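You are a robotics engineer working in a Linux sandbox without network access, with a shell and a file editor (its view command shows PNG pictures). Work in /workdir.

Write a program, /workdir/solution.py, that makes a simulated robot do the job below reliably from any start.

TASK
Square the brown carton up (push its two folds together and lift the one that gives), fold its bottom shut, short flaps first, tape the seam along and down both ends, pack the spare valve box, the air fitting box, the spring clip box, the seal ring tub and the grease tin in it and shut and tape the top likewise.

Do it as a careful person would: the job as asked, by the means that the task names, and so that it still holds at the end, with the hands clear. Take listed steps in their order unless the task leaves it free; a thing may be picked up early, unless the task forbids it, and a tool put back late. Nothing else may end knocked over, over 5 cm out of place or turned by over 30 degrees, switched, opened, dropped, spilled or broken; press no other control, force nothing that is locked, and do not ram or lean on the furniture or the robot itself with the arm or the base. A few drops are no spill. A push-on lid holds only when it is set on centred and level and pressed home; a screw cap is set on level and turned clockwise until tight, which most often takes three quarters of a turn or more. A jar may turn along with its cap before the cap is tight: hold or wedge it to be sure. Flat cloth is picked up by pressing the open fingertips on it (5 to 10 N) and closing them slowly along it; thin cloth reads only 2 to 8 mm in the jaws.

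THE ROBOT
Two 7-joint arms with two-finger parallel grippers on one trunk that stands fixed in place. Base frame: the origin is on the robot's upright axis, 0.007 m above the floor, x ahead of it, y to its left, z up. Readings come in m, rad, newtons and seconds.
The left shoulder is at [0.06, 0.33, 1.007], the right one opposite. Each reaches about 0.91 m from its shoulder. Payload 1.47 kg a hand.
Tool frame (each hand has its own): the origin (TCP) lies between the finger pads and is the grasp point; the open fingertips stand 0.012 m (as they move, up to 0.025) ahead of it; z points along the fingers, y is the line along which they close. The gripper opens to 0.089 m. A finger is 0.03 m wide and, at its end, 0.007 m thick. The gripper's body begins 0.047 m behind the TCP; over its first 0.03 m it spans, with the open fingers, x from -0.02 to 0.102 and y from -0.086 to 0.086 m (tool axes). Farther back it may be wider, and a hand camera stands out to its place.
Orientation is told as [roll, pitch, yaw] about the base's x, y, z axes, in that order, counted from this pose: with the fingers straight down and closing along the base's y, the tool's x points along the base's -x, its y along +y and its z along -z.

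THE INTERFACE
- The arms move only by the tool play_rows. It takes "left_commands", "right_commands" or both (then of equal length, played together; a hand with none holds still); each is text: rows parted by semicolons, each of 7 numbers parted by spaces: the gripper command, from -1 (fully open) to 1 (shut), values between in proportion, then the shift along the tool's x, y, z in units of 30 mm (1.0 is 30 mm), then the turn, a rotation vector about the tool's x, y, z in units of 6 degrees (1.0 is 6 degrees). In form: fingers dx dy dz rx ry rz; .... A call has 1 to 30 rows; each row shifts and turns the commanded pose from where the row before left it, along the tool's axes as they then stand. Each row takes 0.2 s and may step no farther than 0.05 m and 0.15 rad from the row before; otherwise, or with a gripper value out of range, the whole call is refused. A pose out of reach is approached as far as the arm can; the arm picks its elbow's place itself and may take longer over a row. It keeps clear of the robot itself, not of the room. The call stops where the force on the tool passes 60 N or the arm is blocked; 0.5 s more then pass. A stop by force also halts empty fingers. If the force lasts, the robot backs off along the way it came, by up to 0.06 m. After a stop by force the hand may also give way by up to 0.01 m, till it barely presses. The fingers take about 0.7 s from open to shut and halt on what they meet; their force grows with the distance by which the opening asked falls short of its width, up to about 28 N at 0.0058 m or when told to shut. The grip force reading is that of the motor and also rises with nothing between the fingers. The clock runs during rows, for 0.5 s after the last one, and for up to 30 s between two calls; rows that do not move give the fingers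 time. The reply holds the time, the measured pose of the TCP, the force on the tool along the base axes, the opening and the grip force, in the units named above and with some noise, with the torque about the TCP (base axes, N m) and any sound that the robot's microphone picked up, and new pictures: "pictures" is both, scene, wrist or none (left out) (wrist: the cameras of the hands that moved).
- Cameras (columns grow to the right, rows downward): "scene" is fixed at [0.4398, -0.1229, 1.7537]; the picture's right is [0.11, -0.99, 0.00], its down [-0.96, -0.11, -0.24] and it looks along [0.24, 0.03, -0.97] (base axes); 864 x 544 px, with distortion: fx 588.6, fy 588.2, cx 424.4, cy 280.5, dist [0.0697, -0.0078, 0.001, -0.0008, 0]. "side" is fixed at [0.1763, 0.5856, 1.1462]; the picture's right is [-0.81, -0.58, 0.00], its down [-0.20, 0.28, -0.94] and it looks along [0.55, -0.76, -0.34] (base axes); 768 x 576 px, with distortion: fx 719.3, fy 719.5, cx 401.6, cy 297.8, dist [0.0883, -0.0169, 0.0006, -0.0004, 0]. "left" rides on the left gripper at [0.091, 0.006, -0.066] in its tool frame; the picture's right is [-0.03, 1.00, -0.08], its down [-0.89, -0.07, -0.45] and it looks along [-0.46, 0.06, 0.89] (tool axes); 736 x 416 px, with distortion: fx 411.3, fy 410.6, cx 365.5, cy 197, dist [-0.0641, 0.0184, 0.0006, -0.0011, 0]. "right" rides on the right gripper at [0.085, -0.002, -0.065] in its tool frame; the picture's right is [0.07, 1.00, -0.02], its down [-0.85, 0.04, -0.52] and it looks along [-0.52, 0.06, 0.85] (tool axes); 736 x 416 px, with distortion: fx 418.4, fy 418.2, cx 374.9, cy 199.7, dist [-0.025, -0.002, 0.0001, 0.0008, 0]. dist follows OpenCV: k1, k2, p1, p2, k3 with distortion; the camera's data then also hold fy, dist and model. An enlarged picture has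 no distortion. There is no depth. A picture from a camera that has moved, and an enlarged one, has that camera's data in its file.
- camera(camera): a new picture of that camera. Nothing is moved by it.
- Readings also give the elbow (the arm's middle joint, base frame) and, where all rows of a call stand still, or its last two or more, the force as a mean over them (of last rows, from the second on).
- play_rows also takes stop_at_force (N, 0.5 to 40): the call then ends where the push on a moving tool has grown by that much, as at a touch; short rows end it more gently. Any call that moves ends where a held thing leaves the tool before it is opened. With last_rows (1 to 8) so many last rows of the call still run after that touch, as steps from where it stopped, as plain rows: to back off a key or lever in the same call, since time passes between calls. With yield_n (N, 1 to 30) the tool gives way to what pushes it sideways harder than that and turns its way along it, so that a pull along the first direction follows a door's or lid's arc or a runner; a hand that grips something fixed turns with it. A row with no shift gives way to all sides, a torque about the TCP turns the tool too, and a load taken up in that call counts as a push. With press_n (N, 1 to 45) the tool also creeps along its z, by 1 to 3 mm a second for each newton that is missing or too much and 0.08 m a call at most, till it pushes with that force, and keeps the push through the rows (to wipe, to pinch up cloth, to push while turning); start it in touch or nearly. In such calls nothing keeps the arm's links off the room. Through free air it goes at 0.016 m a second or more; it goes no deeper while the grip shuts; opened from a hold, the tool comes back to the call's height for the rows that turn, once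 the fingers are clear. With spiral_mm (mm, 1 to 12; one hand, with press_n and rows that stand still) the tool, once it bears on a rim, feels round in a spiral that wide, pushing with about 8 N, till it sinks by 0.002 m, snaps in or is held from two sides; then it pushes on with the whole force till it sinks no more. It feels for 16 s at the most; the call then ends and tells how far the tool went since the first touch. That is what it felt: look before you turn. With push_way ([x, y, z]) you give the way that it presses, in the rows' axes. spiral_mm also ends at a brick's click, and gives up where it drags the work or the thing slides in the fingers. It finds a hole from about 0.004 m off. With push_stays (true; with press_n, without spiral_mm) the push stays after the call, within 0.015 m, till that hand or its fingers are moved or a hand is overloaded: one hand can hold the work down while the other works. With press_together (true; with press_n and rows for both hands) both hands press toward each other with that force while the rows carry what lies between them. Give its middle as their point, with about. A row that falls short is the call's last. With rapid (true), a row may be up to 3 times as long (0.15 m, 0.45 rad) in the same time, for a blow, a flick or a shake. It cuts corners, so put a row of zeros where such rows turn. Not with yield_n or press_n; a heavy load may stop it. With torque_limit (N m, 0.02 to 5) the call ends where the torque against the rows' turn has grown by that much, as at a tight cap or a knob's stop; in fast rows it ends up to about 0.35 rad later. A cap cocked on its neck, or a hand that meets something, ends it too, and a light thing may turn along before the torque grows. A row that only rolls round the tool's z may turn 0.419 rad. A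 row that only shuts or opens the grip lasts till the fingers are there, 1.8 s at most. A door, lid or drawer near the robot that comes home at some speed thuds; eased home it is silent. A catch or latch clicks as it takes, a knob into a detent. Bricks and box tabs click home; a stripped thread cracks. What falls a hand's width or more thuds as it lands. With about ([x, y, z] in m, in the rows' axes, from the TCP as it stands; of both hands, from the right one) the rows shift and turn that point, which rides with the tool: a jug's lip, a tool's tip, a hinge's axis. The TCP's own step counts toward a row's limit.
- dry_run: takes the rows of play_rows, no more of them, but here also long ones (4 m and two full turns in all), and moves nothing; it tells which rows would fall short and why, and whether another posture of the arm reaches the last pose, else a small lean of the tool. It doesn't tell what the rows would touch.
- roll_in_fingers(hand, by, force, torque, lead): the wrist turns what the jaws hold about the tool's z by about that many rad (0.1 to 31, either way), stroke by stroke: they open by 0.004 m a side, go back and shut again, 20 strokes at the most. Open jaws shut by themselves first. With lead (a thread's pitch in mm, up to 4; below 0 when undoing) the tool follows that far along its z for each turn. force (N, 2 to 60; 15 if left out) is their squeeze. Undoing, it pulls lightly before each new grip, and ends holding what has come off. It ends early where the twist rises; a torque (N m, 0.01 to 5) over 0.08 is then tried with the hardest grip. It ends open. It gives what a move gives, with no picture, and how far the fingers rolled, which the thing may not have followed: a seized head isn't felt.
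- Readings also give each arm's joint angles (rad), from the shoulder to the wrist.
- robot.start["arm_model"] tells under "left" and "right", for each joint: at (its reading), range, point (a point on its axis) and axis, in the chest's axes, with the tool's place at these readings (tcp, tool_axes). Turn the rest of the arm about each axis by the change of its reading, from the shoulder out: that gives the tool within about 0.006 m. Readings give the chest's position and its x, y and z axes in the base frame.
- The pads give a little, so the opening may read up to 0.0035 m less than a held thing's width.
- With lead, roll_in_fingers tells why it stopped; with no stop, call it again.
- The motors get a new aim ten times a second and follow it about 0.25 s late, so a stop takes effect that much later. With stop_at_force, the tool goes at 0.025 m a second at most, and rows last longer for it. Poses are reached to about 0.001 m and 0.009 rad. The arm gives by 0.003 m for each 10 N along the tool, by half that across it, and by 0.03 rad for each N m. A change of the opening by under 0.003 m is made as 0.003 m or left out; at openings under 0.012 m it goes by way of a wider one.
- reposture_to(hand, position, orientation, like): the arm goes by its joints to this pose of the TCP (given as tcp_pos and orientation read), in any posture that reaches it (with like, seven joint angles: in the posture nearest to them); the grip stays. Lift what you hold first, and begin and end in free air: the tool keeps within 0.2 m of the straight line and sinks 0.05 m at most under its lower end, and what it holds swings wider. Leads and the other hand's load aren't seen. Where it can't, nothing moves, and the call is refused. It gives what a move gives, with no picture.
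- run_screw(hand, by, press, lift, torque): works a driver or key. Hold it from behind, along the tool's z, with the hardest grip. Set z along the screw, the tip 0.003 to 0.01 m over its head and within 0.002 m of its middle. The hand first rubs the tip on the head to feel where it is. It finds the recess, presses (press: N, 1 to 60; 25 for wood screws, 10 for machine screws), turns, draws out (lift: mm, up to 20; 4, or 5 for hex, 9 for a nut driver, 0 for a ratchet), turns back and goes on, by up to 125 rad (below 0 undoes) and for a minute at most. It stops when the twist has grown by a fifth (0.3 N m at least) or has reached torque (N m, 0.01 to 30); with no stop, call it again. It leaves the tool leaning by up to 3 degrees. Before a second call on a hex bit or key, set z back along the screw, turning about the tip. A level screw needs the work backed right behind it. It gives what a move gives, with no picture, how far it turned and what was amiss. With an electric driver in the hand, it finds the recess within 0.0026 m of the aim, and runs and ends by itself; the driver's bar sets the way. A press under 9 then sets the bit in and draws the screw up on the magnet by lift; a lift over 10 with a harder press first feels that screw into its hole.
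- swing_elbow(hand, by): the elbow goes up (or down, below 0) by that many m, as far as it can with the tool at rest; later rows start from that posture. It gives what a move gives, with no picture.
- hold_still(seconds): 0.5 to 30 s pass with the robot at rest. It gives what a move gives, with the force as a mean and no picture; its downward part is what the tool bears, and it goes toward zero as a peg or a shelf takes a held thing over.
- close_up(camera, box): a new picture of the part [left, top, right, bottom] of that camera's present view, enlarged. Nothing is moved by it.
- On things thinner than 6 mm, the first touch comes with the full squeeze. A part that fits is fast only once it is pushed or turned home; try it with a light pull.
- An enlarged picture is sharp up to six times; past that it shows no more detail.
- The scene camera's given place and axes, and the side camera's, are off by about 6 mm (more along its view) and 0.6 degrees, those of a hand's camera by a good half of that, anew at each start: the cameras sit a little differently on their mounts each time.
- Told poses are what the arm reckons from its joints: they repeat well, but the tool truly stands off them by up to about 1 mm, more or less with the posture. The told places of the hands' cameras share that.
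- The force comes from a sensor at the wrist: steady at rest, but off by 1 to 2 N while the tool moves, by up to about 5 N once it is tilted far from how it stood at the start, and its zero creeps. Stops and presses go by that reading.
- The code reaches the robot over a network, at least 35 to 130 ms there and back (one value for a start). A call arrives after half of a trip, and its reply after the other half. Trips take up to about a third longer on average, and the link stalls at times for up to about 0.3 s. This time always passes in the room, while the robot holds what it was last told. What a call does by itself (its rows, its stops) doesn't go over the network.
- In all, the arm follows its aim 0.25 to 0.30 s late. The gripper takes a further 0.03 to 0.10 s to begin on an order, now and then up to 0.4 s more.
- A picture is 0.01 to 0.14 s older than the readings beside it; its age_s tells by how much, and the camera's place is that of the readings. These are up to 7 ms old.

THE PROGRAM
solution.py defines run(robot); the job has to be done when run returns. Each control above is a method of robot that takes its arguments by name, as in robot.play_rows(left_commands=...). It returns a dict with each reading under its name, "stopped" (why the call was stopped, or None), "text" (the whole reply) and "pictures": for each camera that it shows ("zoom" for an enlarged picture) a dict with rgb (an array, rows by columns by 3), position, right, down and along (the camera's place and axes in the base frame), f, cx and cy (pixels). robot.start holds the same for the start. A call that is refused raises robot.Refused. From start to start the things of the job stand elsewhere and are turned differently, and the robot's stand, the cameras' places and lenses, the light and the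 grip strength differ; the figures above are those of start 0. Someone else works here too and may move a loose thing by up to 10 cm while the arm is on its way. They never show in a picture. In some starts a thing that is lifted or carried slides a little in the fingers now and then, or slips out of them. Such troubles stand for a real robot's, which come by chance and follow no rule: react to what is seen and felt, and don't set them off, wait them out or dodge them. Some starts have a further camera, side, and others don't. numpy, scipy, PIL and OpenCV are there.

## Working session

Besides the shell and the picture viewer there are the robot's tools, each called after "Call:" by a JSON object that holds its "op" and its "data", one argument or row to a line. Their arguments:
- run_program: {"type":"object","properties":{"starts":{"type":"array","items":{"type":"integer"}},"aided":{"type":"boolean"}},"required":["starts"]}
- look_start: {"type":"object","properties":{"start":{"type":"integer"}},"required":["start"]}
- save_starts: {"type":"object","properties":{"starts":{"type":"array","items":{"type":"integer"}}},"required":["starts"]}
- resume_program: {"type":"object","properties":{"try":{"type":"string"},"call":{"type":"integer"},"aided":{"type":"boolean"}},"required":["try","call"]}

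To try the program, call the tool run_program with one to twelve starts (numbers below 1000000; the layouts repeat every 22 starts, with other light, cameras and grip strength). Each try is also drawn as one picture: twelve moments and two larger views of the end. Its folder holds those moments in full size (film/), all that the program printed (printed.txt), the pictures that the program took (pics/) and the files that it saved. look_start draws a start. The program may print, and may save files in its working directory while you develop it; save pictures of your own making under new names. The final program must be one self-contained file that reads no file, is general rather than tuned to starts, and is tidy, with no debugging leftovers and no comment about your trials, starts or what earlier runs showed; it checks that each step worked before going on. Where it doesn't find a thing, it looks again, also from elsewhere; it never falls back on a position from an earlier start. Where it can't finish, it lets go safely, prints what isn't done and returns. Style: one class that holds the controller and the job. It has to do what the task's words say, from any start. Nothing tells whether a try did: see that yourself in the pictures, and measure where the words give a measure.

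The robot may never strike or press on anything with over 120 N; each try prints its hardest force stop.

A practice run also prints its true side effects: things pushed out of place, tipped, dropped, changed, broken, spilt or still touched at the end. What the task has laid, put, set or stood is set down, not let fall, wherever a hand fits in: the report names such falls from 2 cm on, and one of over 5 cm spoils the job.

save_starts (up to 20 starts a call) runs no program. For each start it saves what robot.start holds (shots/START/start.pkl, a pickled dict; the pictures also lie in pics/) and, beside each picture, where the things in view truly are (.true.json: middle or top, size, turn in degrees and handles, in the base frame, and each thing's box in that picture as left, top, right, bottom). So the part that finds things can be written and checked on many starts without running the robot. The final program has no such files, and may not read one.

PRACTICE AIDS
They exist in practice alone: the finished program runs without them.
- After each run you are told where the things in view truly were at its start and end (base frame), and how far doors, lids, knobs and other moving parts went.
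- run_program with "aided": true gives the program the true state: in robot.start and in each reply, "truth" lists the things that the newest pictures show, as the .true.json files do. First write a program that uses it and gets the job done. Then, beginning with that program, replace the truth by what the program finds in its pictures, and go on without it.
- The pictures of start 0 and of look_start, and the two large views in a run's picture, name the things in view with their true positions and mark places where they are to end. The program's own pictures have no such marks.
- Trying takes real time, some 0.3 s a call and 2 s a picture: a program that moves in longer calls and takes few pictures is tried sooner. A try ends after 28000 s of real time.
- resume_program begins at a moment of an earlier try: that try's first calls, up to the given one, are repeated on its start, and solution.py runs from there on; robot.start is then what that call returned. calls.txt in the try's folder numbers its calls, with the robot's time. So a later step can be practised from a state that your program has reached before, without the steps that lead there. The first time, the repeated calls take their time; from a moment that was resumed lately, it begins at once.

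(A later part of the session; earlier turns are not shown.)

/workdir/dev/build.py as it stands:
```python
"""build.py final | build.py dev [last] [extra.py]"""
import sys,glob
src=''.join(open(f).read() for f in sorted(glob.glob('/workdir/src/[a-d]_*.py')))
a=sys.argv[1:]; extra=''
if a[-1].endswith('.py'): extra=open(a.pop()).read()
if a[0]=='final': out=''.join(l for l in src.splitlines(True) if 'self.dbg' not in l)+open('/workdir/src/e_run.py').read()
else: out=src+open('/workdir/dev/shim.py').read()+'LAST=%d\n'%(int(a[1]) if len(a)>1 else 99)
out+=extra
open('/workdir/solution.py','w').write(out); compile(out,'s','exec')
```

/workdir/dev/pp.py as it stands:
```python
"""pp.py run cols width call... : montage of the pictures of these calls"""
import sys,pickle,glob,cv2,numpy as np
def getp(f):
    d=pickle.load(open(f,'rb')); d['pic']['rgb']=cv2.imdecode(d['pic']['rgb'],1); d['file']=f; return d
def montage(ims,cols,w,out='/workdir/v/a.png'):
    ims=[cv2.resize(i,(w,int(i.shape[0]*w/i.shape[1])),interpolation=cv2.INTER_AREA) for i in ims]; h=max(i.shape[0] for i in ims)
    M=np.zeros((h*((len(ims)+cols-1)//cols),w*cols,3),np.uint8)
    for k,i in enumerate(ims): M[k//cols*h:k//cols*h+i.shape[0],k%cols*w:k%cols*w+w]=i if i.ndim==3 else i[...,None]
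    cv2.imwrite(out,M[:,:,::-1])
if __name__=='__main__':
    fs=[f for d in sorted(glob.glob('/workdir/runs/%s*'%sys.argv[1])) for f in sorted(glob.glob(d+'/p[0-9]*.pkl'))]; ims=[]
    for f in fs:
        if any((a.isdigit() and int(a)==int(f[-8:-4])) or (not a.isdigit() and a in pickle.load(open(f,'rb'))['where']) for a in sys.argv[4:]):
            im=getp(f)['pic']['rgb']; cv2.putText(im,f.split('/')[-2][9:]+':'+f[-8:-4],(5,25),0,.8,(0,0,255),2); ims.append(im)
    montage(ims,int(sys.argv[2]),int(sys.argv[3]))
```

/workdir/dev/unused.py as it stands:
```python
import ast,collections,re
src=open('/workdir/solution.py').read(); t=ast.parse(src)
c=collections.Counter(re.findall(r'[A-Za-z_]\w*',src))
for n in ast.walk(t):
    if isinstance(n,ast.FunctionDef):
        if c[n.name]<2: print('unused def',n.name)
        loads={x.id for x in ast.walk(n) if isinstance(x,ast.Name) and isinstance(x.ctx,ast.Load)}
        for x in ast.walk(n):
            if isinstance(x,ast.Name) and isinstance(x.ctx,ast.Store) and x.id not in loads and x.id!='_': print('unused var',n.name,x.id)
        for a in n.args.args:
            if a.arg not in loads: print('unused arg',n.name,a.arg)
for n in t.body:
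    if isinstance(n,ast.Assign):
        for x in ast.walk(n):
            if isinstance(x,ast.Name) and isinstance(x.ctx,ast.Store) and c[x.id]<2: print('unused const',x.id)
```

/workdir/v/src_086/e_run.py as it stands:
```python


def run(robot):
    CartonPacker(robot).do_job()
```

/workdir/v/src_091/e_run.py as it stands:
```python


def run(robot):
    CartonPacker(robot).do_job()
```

Call:
{"op": "run_program", "data": {
  "starts": [353,324,377,378,379]
}}

```text
start 353: the program ran to its end; ended at 923 s after 489 calls; force stops 0; side effects: none; picture: runs/095_start353/film.png
truly, at the start (base frame, m): brown carton middle [0.677, -0.207, 0.77], turned -86.0 degrees; spare valve box middle [0.874, 0.18, 0.786], turned -32.0 degrees; brown carton inside top [0.632, -0.21, 0.857], turned -86.0 degrees; air fitting box middle [0.596, 0.119, 0.784], turned 115.0 degrees; spring clip box middle [0.73, 0.128, 0.783], turned -167.0 degrees; seal ring tub middle [0.687, 0.294, 0.789], turned 78.0 degrees; grease tin middle [0.593, 0.012, 0.785], turned 86.0 degrees; brown carton left bottom flap middle [0.585, -0.178, 0.777], turned to 0.0 degrees (shut 90.0, open 0.0); brown carton front bottom flap middle [0.583, -0.213, 0.77], turned to -0.0 degrees (shut 90.0, open 0.0); brown carton left wall middle [0.674, -0.172, 0.777], turned to 2.0 degrees (shut 90.0, open 0.0); brown carton back bottom flap middle [0.595, -0.382, 0.78], turned to 0.0 degrees (shut 90.0, open 0.0); brown carton right bottom flap middle [0.601, -0.417, 0.773], turned to -0.0 degrees (shut 90.0, open 0.0); brown carton back wall middle [0.688, -0.376, 0.78], turned to 178.0 degrees (shut 90.0, open 0.0); brown carton left top flap middle [0.764, -0.165, 0.777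], turned to 0.0 degrees (shut 90.0, open 0.0); brown carton front top flap middle [0.77, -0.2, 0.77], turned to -0.0 degrees (shut 90.0, open 0.0); brown carton right wall middle [0.691, -0.411, 0.773], turned to 2.0 degrees (shut 90.0, open 0.0)
truly, at the end (base frame, m): brown carton middle [0.71, 0.025, 0.821], turned -33.0 degrees; spare valve box middle [0.578, -0.069, 0.793], turned -33.0 degrees; brown carton inside top [0.663, -0.048, 0.776], turned -33.0 degrees; air fitting box middle [0.728, -0.057, 0.791], turned -174.0 degrees; spring clip box middle [0.671, -0.124, 0.79], turned 150.0 degrees; seal ring tub middle [0.65, -0.036, 0.795], turned 60.0 degrees; grease tin middle [0.616, 0.015, 0.792], turned 44.0 degrees
truly, parts that move: brown carton left bottom flap turns from 90 (shut) to 0 (open) degrees: 0 at the start, 0 to 98.4 on the way, 89.7 at the end; brown carton front bottom flap turns from 90 (shut) to 0 (open) degrees: -0 at the start, -0.2 to 90.3 on the way, 90 at the end; brown carton left wall turns from 90 (shut) to 0 (open) degrees: 2 at the start, 2 to 109.8 on the way, 89.5 at the end; brown carton back bottom flap turns from 90 (shut) to 0 (open) degrees: 0 at the start, 0 to 90.3 on the way, 90 at the end; brown carton right bottom flap turns from 90 (shut) to 0 (open) degrees: -0 at the start, -0 to 97 on the way, 89.7 at the end; brown carton back wall turns from 90 (shut) to 0 (open) degrees: 178 at the start, 45 to 178 on the way, 90.5 at the end; brown carton left top flap turns from 90 (shut) to 0 (open) degrees: 0 at the start, 0 to 98.2 on the way, 90 at the end; brown carton front top flap turns from 90 (shut) to 0 (open) degrees: -0 at the start, -0.9 to 90.3 on the way, 90.3 at the end

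start 324: the program ran to its end; ended at 1013 s after 546 calls; force stops 0; side effects: none; picture: runs/095_start324/film.png
truly, at the start (base frame, m): brown carton middle [0.65, -0.215, 0.768], turned -99.0 degrees; spare valve box middle [0.695, -0.022, 0.784], turned -60.0 degrees; brown carton inside top [0.606, -0.208, 0.855], turned -99.0 degrees; air fitting box middle [0.644, 0.098, 0.782], turned -106.0 degrees; spring clip box middle [0.57, -0.013, 0.781], turned -172.0 degrees; seal ring tub middle [0.802, -0.025, 0.787], turned -97.0 degrees; grease tin middle [0.829, 0.146, 0.784], turned -102.0 degrees; brown carton back bottom flap middle [0.53, -0.368, 0.778], turned to 0.0 degrees (shut 90.0, open 0.0); brown carton right bottom flap middle [0.528, -0.403, 0.771], turned to -0.0 degrees (shut 90.0, open 0.0); brown carton back wall middle [0.622, -0.383, 0.778], turned to 178.0 degrees (shut 90.0, open 0.0); brown carton front bottom flap middle [0.558, -0.2, 0.768], turned to 0.0 degrees (shut 90.0, open 0.0); brown carton left bottom flap middle [0.567, -0.166, 0.775], turned to 0.0 degrees (shut 90.0, open 0.0); brown carton left wall middle [0.656, -0.181, 0.775], turned to 2.0 degrees (shut 90.0, open 0.0); brown carton back top flap middle [0.715, -0.398, 0.778], turned to 0.0 degrees (shut 90.0, open 0.0); brown carton front top flap middle [0.743, -0.231, 0.768], turned to 0.0 degrees (shut 90.0, open 0.0); brown carton left top flap middle [0.745, -0.195, 0.775], turned to 0.0 degrees (shut 90.0, open 0.0)
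truly, at the end (base frame, m): brown carton middle [0.687, 0.015, 0.819], turned -30.0 degrees
truly, parts that move: brown carton back bottom flap turns from 90 (shut) to 0 (open) degrees: 0 at the start, 0 to 90.3 on the way, 90 at the end; brown carton right bottom flap turns from 90 (shut) to 0 (open) degrees: -0 at the start, -0 to 97.1 on the way, 89.7 at the end; brown carton back wall turns from 90 (shut) to 0 (open) degrees: 178 at the start, 45.1 to 178 on the way, 89.9 at the end; brown carton front bottom flap turns from 90 (shut) to 0 (open) degrees: 0 at the start, -0.1 to 90.3 on the way, 90 at the end; brown carton left bottom flap turns from 90 (shut) to 0 (open) degrees: 0 at the start, 0 to 98.5 on the way, 89.7 at the end; brown carton left wall turns from 90 (shut) to 0 (open) degrees: 2 at the start, 2 to 134.9 on the way, 90.1 at the end; brown carton back top flap turns from 90 (shut) to 0 (open) degrees: 0 at the start, 0 to 90.3 on the way, 90.2 at the end; brown carton front top flap turns from 90 (shut) to 0 (open) degrees: 0 at the start, -1.3 to 90.3 on the way, 90.3 at the end

start 377: the program ran to its end; ended at 940 s after 485 calls; force stops 0; side effects: none; picture: runs/095_start377/film.png
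truly, at the start (base frame, m): brown carton middle [0.604, -0.178, 0.767], turned -80.0 degrees; spare valve box middle [0.744, 0.094, 0.784], turned 97.0 degrees; brown carton inside top [0.56, -0.186, 0.854], turned -80.0 degrees; air fitting box middle [0.654, 0.263, 0.782], turned 143.0 degrees; spring clip box middle [0.85, 0.013, 0.78], turned -87.0 degrees; seal ring tub middle [0.711, -0.014, 0.786], turned -29.0 degrees; grease tin middle [0.6, 0.112, 0.781], turned 72.0 degrees; brown carton back bottom flap middle [0.542, -0.362, 0.777], turned to 0.0 degrees (shut 90.0, open 0.0); brown carton front bottom flap middle [0.511, -0.195, 0.767], turned to 0.0 degrees (shut 90.0, open 0.0); brown carton left bottom flap middle [0.509, -0.16, 0.774], turned to 0.0 degrees (shut 90.0, open 0.0); brown carton back wall middle [0.634, -0.346, 0.777], turned to 178.0 degrees (shut 90.0, open 0.0); brown carton right bottom flap middle [0.552, -0.396, 0.77], turned to -0.0 degrees (shut 90.0, open 0.0); brown carton left wall middle [0.597, -0.144, 0.774], turned to 2.0 degrees (shut 90.0, open 0.0); brown carton right wall middle [0.64, -0.38, 0.77], turned to 2.0 degrees (shut 90.0, open 0.0); brown carton back top flap middle [0.726, -0.329, 0.777], turned to 0.0 degrees (shut 90.0, open 0.0); brown carton front top flap middle [0.696, -0.162, 0.767], turned to 0.0 degrees (shut 90.0, open 0.0)
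truly, at the end (base frame, m): brown carton middle [0.699, 0.024, 0.818], turned -31.0 degrees; spare valve box middle [0.568, -0.072, 0.791], turned 149.0 degrees; brown carton inside top [0.654, -0.051, 0.773], turned -31.0 degrees; air fitting box middle [0.715, -0.056, 0.789], turned -173.0 degrees; spring clip box middle [0.661, -0.125, 0.787], turned -29.0 degrees; seal ring tub middle [0.638, -0.04, 0.792], turned 7.0 degrees; grease tin middle [0.604, 0.013, 0.788], turned 23.0 degrees
truly, parts that move: brown carton back bottom flap turns from 90 (shut) to 0 (open) degrees: 0 at the start, 0 to 90.3 on the way, 90 at the end; brown carton front bottom flap turns from 90 (shut) to 0 (open) degrees: 0 at the start, 0 to 90.3 on the way, 90 at the end; brown carton left bottom flap turns from 90 (shut) to 0 (open) degrees: 0 at the start, -0.3 to 99 on the way, 89.7 at the end; brown carton back wall turns from 90 (shut) to 0 (open) degrees: 178 at the start, 45 to 178 on the way, 90.4 at the end; brown carton right bottom flap turns from 90 (shut) to 0 (open) degrees: -0 at the start, -0 to 96.8 on the way, 89.7 at the end; brown carton left wall turns from 90 (shut) to 0 (open) degrees: 2 at the start, 2 to 109.2 on the way, 89.6 at the end; brown carton right wall turns from 90 (shut) to 0 (open) degrees: 2 at the start, 2 to 135 on the way, 89.6 at the end; brown carton back top flap turns from 90 (shut) to 0 (open) degrees: 0 at the start, -0.1 to 90.3 on the way, 90.2 at the end

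start 378: the program ran to its end; ended at 947 s after 506 calls; force stops 0; side effects: none; picture: runs/095_start378/film.png
truly, at the start (base frame, m): brown carton middle [0.672, -0.179, 0.763], turned -98.0 degrees; spare valve box middle [0.539, 0.059, 0.782], turned 22.0 degrees; brown carton inside top [0.628, -0.173, 0.85], turned -98.0 degrees; air fitting box middle [0.645, 0.209, 0.78], turned 169.0 degrees; spring clip box middle [0.764, 0.231, 0.778], turned 3.0 degrees; seal ring tub middle [0.82, 0.09, 0.78], turned 109.0 degrees; grease tin middle [0.827, 0.014, 0.777], turned -101.0 degrees; brown carton front bottom flap middle [0.579, -0.166, 0.763], turned to 0.0 degrees (shut 90.0, open 0.0); brown carton left bottom flap middle [0.588, -0.132, 0.77], turned to 0.0 degrees (shut 90.0, open 0.0); brown carton back bottom flap middle [0.555, -0.334, 0.773], turned to 0.0 degrees (shut 90.0, open 0.0); brown carton right bottom flap middle [0.554, -0.37, 0.766], turned to -0.0 degrees (shut 90.0, open 0.0); brown carton left wall middle [0.677, -0.145, 0.77], turned to 2.0 degrees (shut 90.0, open 0.0); brown carton back wall middle [0.648, -0.348, 0.773], turned to 178.0 degrees (shut 90.0, open 0.0); brown carton right wall middle [0.643, -0.383, 0.766], turned to 2.0 degrees (shut 90.0, open 0.0)
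truly, at the end (base frame, m): brown carton middle [0.668, -0.017, 0.814], turned -29.0 degrees; air fitting box middle [0.688, -0.097, 0.787], turned -170.0 degrees; grease tin middle [0.573, -0.034, 0.784], turned -132.0 degrees
truly, parts that move: brown carton front bottom flap turns from 90 (shut) to 0 (open) degrees: 0 at the start, -0.1 to 90.3 on the way, 90 at the end; brown carton left bottom flap turns from 90 (shut) to 0 (open) degrees: 0 at the start, 0 to 98.6 on the way, 89.7 at the end; brown carton back bottom flap turns from 90 (shut) to 0 (open) degrees: 0 at the start, 0 to 90.3 on the way, 90 at the end; brown carton right bottom flap turns from 90 (shut) to 0 (open) degrees: -0 at the start, -0 to 97.4 on the way, 89.7 at the end; brown carton left wall turns from 90 (shut) to 0 (open) degrees: 2 at the start, 2 to 103.6 on the way, 90.6 at the end; brown carton back wall turns from 90 (shut) to 0 (open) degrees: 178 at the start, 45 to 178 on the way, 89.4 at the end; brown carton right wall turns from 90 (shut) to 0 (open) degrees: 2 at the start, 2 to 135 on the way, 90.6 at the end; brown carton right top flap turns from 90 (shut) to 0 (open) degrees: -0 at the start, -0 to 97 on the way, 90 at the end

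start 379: the program ran to its end; ended at 911 s after 486 calls; force stops 0; side effects: none; picture: runs/095_start379/film.png
truly, at the start (base frame, m): brown carton middle [0.663, -0.175, 0.756], turned -91.0 degrees; spare valve box middle [0.772, 0.034, 0.773], turned -79.0 degrees; brown carton inside top [0.619, -0.174, 0.842], turned -91.0 degrees; air fitting box middle [0.633, 0.183, 0.771], turned 152.0 degrees; spring clip box middle [0.743, 0.247, 0.769], turned 14.0 degrees; seal ring tub middle [0.865, 0.065, 0.774], turned -72.0 degrees; grease tin middle [0.669, 0.041, 0.771], turned 139.0 degrees; brown carton left bottom flap middle [0.574, -0.138, 0.762], turned to 0.0 degrees (shut 90.0, open 0.0); brown carton front bottom flap middle [0.569, -0.173, 0.756], turned to 0.0 degrees (shut 90.0, open 0.0); brown carton back bottom flap middle [0.565, -0.343, 0.765], turned to 0.0 degrees (shut 90.0, open 0.0); brown carton left wall middle [0.664, -0.14, 0.762], turned to 2.0 degrees (shut 90.0, open 0.0); brown carton right bottom flap middle [0.568, -0.378, 0.759], turned to -0.0 degrees (shut 90.0, open 0.0); brown carton back wall middle [0.659, -0.345, 0.765], turned to 178.0 degrees (shut 90.0, open 0.0); brown carton right wall middle [0.658, -0.38, 0.759], turned to 2.0 degrees (shut 90.0, open 0.0); brown carton left top flap middle [0.754, -0.142, 0.762], turned to 0.0 degrees (shut 90.0, open 0.0); brown carton front top flap middle [0.757, -0.177, 0.756], turned to 0.0 degrees (shut 90.0, open 0.0)
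truly, at the end (base frame, m): brown carton middle [0.744, 0.016, 0.806], turned -38.0 degrees; spare valve box middle [0.606, -0.065, 0.78], turned -38.0 degrees; air fitting box middle [0.753, -0.066, 0.778], turned -179.0 degrees; spring clip box middle [0.694, -0.13, 0.776], turned -34.0 degrees; grease tin middle [0.649, 0.011, 0.778], turned 87.0 degrees
truly, parts that move: brown carton left bottom flap turns from 90 (shut) to 0 (open) degrees: 0 at the start, 0 to 98.8 on the way, 89.7 at the end; brown carton front bottom flap turns from 90 (shut) to 0 (open) degrees: 0 at the start, -0.1 to 90.3 on the way, 90 at the end; brown carton back bottom flap turns from 90 (shut) to 0 (open) degrees: 0 at the start, 0 to 90.3 on the way, 90 at the end; brown carton left wall turns from 90 (shut) to 0 (open) degrees: 2 at the start, 2 to 102.9 on the way, 90.2 at the end; brown carton right bottom flap turns from 90 (shut) to 0 (open) degrees: -0 at the start, -0 to 96.9 on the way, 89.7 at the end; brown carton back wall turns from 90 (shut) to 0 (open) degrees: 178 at the start, 45.8 to 178 on the way, 89.8 at the end; brown carton right wall turns from 90 (shut) to 0 (open) degrees: 2 at the start, 2 to 134.2 on the way, 90.2 at the end; brown carton left top flap turns from 90 (shut) to 0 (open) degrees: 0 at the start, 0 to 97.7 on the way, 90 at the end
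```

```bash
cd /workdir && for d in runs/095_start*; do echo "== $d"; grep -h "^!\|tape False\|^END\|Stopped" $d/log.txt | cut -c1-140; grep inhand $d/log.txt | sed 's/ inhand//' | tr -d '\n'; echo; done; awk 'length>120' src/*.py; python3 dev/build.py final; python3 dev/unused.py; grep -n "dbg\|truth\|open(\|pickle" solution.py; cp solution.py v/final_096.py; rm -rf v/src_096; cp -r src v/src_096; diff v/final_091.py solution.py | grep '^>' | cut -c1-125
```

```text
== runs/095_start324
! 93 what the left hand held has slipped out pick:1199<put_aside:1138<rearrange:1112
! 476 the tape was not heard to unroll lay_strip:1781<tape_seam:1818
END 546 t 1013
  228 [0.1 -0.2 -2.2 1.0]  232 [0.8 0.0 -1.2 8.8]  463 [1.3 0.4 -3.3 1.0]  467 [2.0 0.1 -1.9 8.2]  497 [0.1 -0.1 -3.8 1.0]  501 [0.1 -0.1 -2.9 7.8]
== runs/095_start353
END 489 t 923
  205 [-1.1 0.0 3.3 -0.1]  209 [-1.5 0.3 7.7 11.4]  438 [-1.3 -0.4 2.2 -1.0]  442 [0.8 0.2 1.8 8.4]
== runs/095_start377
END 485 t 939
  215 [-2.3 -0.4 4.4 -1.4]  219 [-1.7 -0.3 3.7 -0.8]  437 [-2.4 -0.5 4.4 -1.7]  441 [-1.0 0.0 3.4 -0.4]
== runs/095_start378
! 320 what the left hand held has slipped out pick:1199<pack_item:1854<pack:1838
END 506 t 947
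  192 [0.2 -0.0 -2.4 0.1]  196 [1.0 -0.3 -2.4 4.1]  448 [0.5 -0.1 -2.4 0.2]  452 [1.8 -0.2 -2.4 0.9]
== runs/095_start379
! 303 an item was not felt between the fingers grip:1216<pick:1198<pack_item:1854
END 486 t 911
  185 [-0.8 -0.1 5.4 0.2]  189 [-0.4 0.7 5.2 8.1]  437 [-2.1 0.5 6.3 -0.1]  441 [-1.9 1.2 5.8 8.6]
unused def run
unused def __init__
>         polygon = np.clip(silhouette(picture, shape(*numbers)), -5000, 5000)
>         for behind, twist, pitch in itertools.product((True, False), (0, 25, 50, 75), (20, 28, 35, 45, 52, 58)):
>             if room > 0.002:
>                 choices.append((pose, -self.overreach(hand, pose), room > 0.01, behind, room))
>         fits = [fit_shape([(picture, outline)], hub, [(0, 0, 0, 4)], (0.005, 0.002, 0.002, 5))
>         fits = [fit for fit in fits if np.all(np.abs(fit[0]) < (0.014, 0.005, 0.015, 16))]
>         """The carton as it is while items are handled: flat at first, and later standing."""
>         return dict(self.standing_carton(), foot=self.foot, heading=self.heading)
>         height = self.middle + HALF_HEIGHT + 0.013 if self.seam_held else 0.2
>         return block(self.spot, self.askew, (0.26, 0.19, height))
>         foot, bars = self.items[name]["foot"], [] if self.middle == ON_SIDE else [self.carton()]
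>     def turn_askew(self, aside=0):
>         """Turns the open carton by its near long flap, and slides it to the spot or so far to the right of that."""
>         goal = self.spot + aside * np.cross(self.edges[0][0], Z)
> 
>             point = self.foot + part * (goal - self.foot) - (HALF_WIDTH + BOARD / 2) * level(heading - 90)
>             if np.linalg.norm(self.foot - goal) < 0.02 and abs(self.heading - self.askew) < 5:
>             self.foot, self.heading = goal, self.askew
>         if slip is None or slip[2] - self.gun_as_gripped[2] > 0.005:
>             raise RuntimeError("the tape gun has slid too far in the fingers")
>             pose = self.hooking("right", top, ROLL_RADIUS + doubt, way, self.carton())
>         self.drag("right", self.hooking("right", point, 0.027, way, self.carton()), way)
>         (origin, axes), carton = self.gun, self.carton()
>         height = self.roll_on_seam(0.007, (-end + 0.014, 73), (-0.075, 73), (-0.025, 73))
>             if np.linalg.norm(self.foot - self.spot) > 0.03:  # the carton has made way
>                 self.rest("right")
>                 self.make_room()
>                 self.turn_askew()
>                 self.free_item(name)
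> 
>     def free_item(self, name):
>         """Moves an item that cannot be gripped as its slot asks; the carton makes way for one that lies too close."""
>         item, carton = self.items[name], self.carton()
>         close = distance_to(carton, outline_of(item)).min() < 0.06 and not self.out_of_the_way(item)
>         self.leave_carton()
>         if close and not self.plan_grip(item, [carton], PITCHES, least_room=0.01):
>             self.turn_askew(aside=0.1)
>         else:
>             self.rearrange([name])
```

```bash
cd /workdir && awk '$1>=467 && $1<=480 || $1>=503 && $1<=511' runs/095_start324/trace.txt | sed -E 's/ q\[[^]]*\]//g; s/<tape_seam:[0-9]+//; s/ l p.* r p/ r p/; s/:[0-9]+//g' | cut -c1-130; python3 dev/pp.py 095_start324 3 520 467 477 478 501 $(grep ' tape ' runs/095_start324/log.txt | tail -3 | awk 'NR!=2{print $1}')
```

```text
467 879 measure_gun_in_hand<raise_gun right
468 881 hold_seam<lay_strip l p[576 -20 894] F[-7.1 5.0 19.8] o0.0/21 
469 883 lay_strip r p[786 -147 1015] F[-0.5 -0.1 1.9] o22.0/28 
470 884 roll_on_wall<lay_strip r p[771 -137 1015] F[-0.2 0.4 2.3] o22.0/28 
471 885 roll<roll_on_wall<lay_strip r p[760 -131 1015] F[0.0 -0.1 2.1] o22.0/28 
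472 886 roll<roll_on_wall<lay_strip r p[752 -127 1015] F[2.4 -1.2 1.4] o22.0/28 
473 886 roll<roll_on_wall<lay_strip r p[746 -124 1015] F[3.5 -2.4 1.0] o22.0/28 
474 887 roll<roll_on_wall<lay_strip r p[742 -122 1014] F[4.0 -2.6 0.1] o22.4/28 
475 888 roll<roll_on_wall<lay_strip r p[740 -122 1015] F[5.3 -2.8 0.0] o22.8/27 
476 891 roll<lay_strip r p[724 -110 1076] F[1.9 -1.6 -4.6] o22.0/28 
477 891  scene
478 891  side
479 892 let_go r p[722 -110 1096] F[1.4 -2.0 -3.1] o22.0/28 
480 893 let_go r p[692 -109 1175] F[0.0 -0.6 -4.6] o22.0/28 
503 934 lay_strip r p[786 -147 1014] F[-0.6 0.6 -4.3] o22.0/28 
504 935 roll_on_wall<lay_strip r p[771 -138 1014] F[-0.8 0.0 -4.2] o22.0/28 
505 936 roll<roll_on_wall<lay_strip r p[761 -132 1014] F[0.7 -0.4 -4.5] o22.0/28 
506 937 roll<roll_on_wall<lay_strip r p[754 -129 1016] F[3.6 -2.1 -4.3] o22.0/28 heard: rip, snap, rip
507 938 roll<roll_on_wall<lay_strip r p[751 -128 1016] F[4.8 -2.7 -4.6] o22.4/28 heard: snap, rip
508 941 roll<lay_strip r p[722 -109 1078] F[-0.2 0.5 -2.3] o22.0/28 heard: rip
509 942 roll<roll_on_seam<lay_strip r p[715 -104 1078] F[0.4 -0.2 4.4] o22.0/28 heard: rip
510 944 roll<roll_on_seam<lay_strip r p[686 -88 1078] F[0.1 -0.1 3.6] o22.0/28 heard: rip
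511 946 roll<roll_on_seam<lay_strip r p[643 -62 1077] F[0.6 -0.1 4.2] o22.0/27 heard: rip
```

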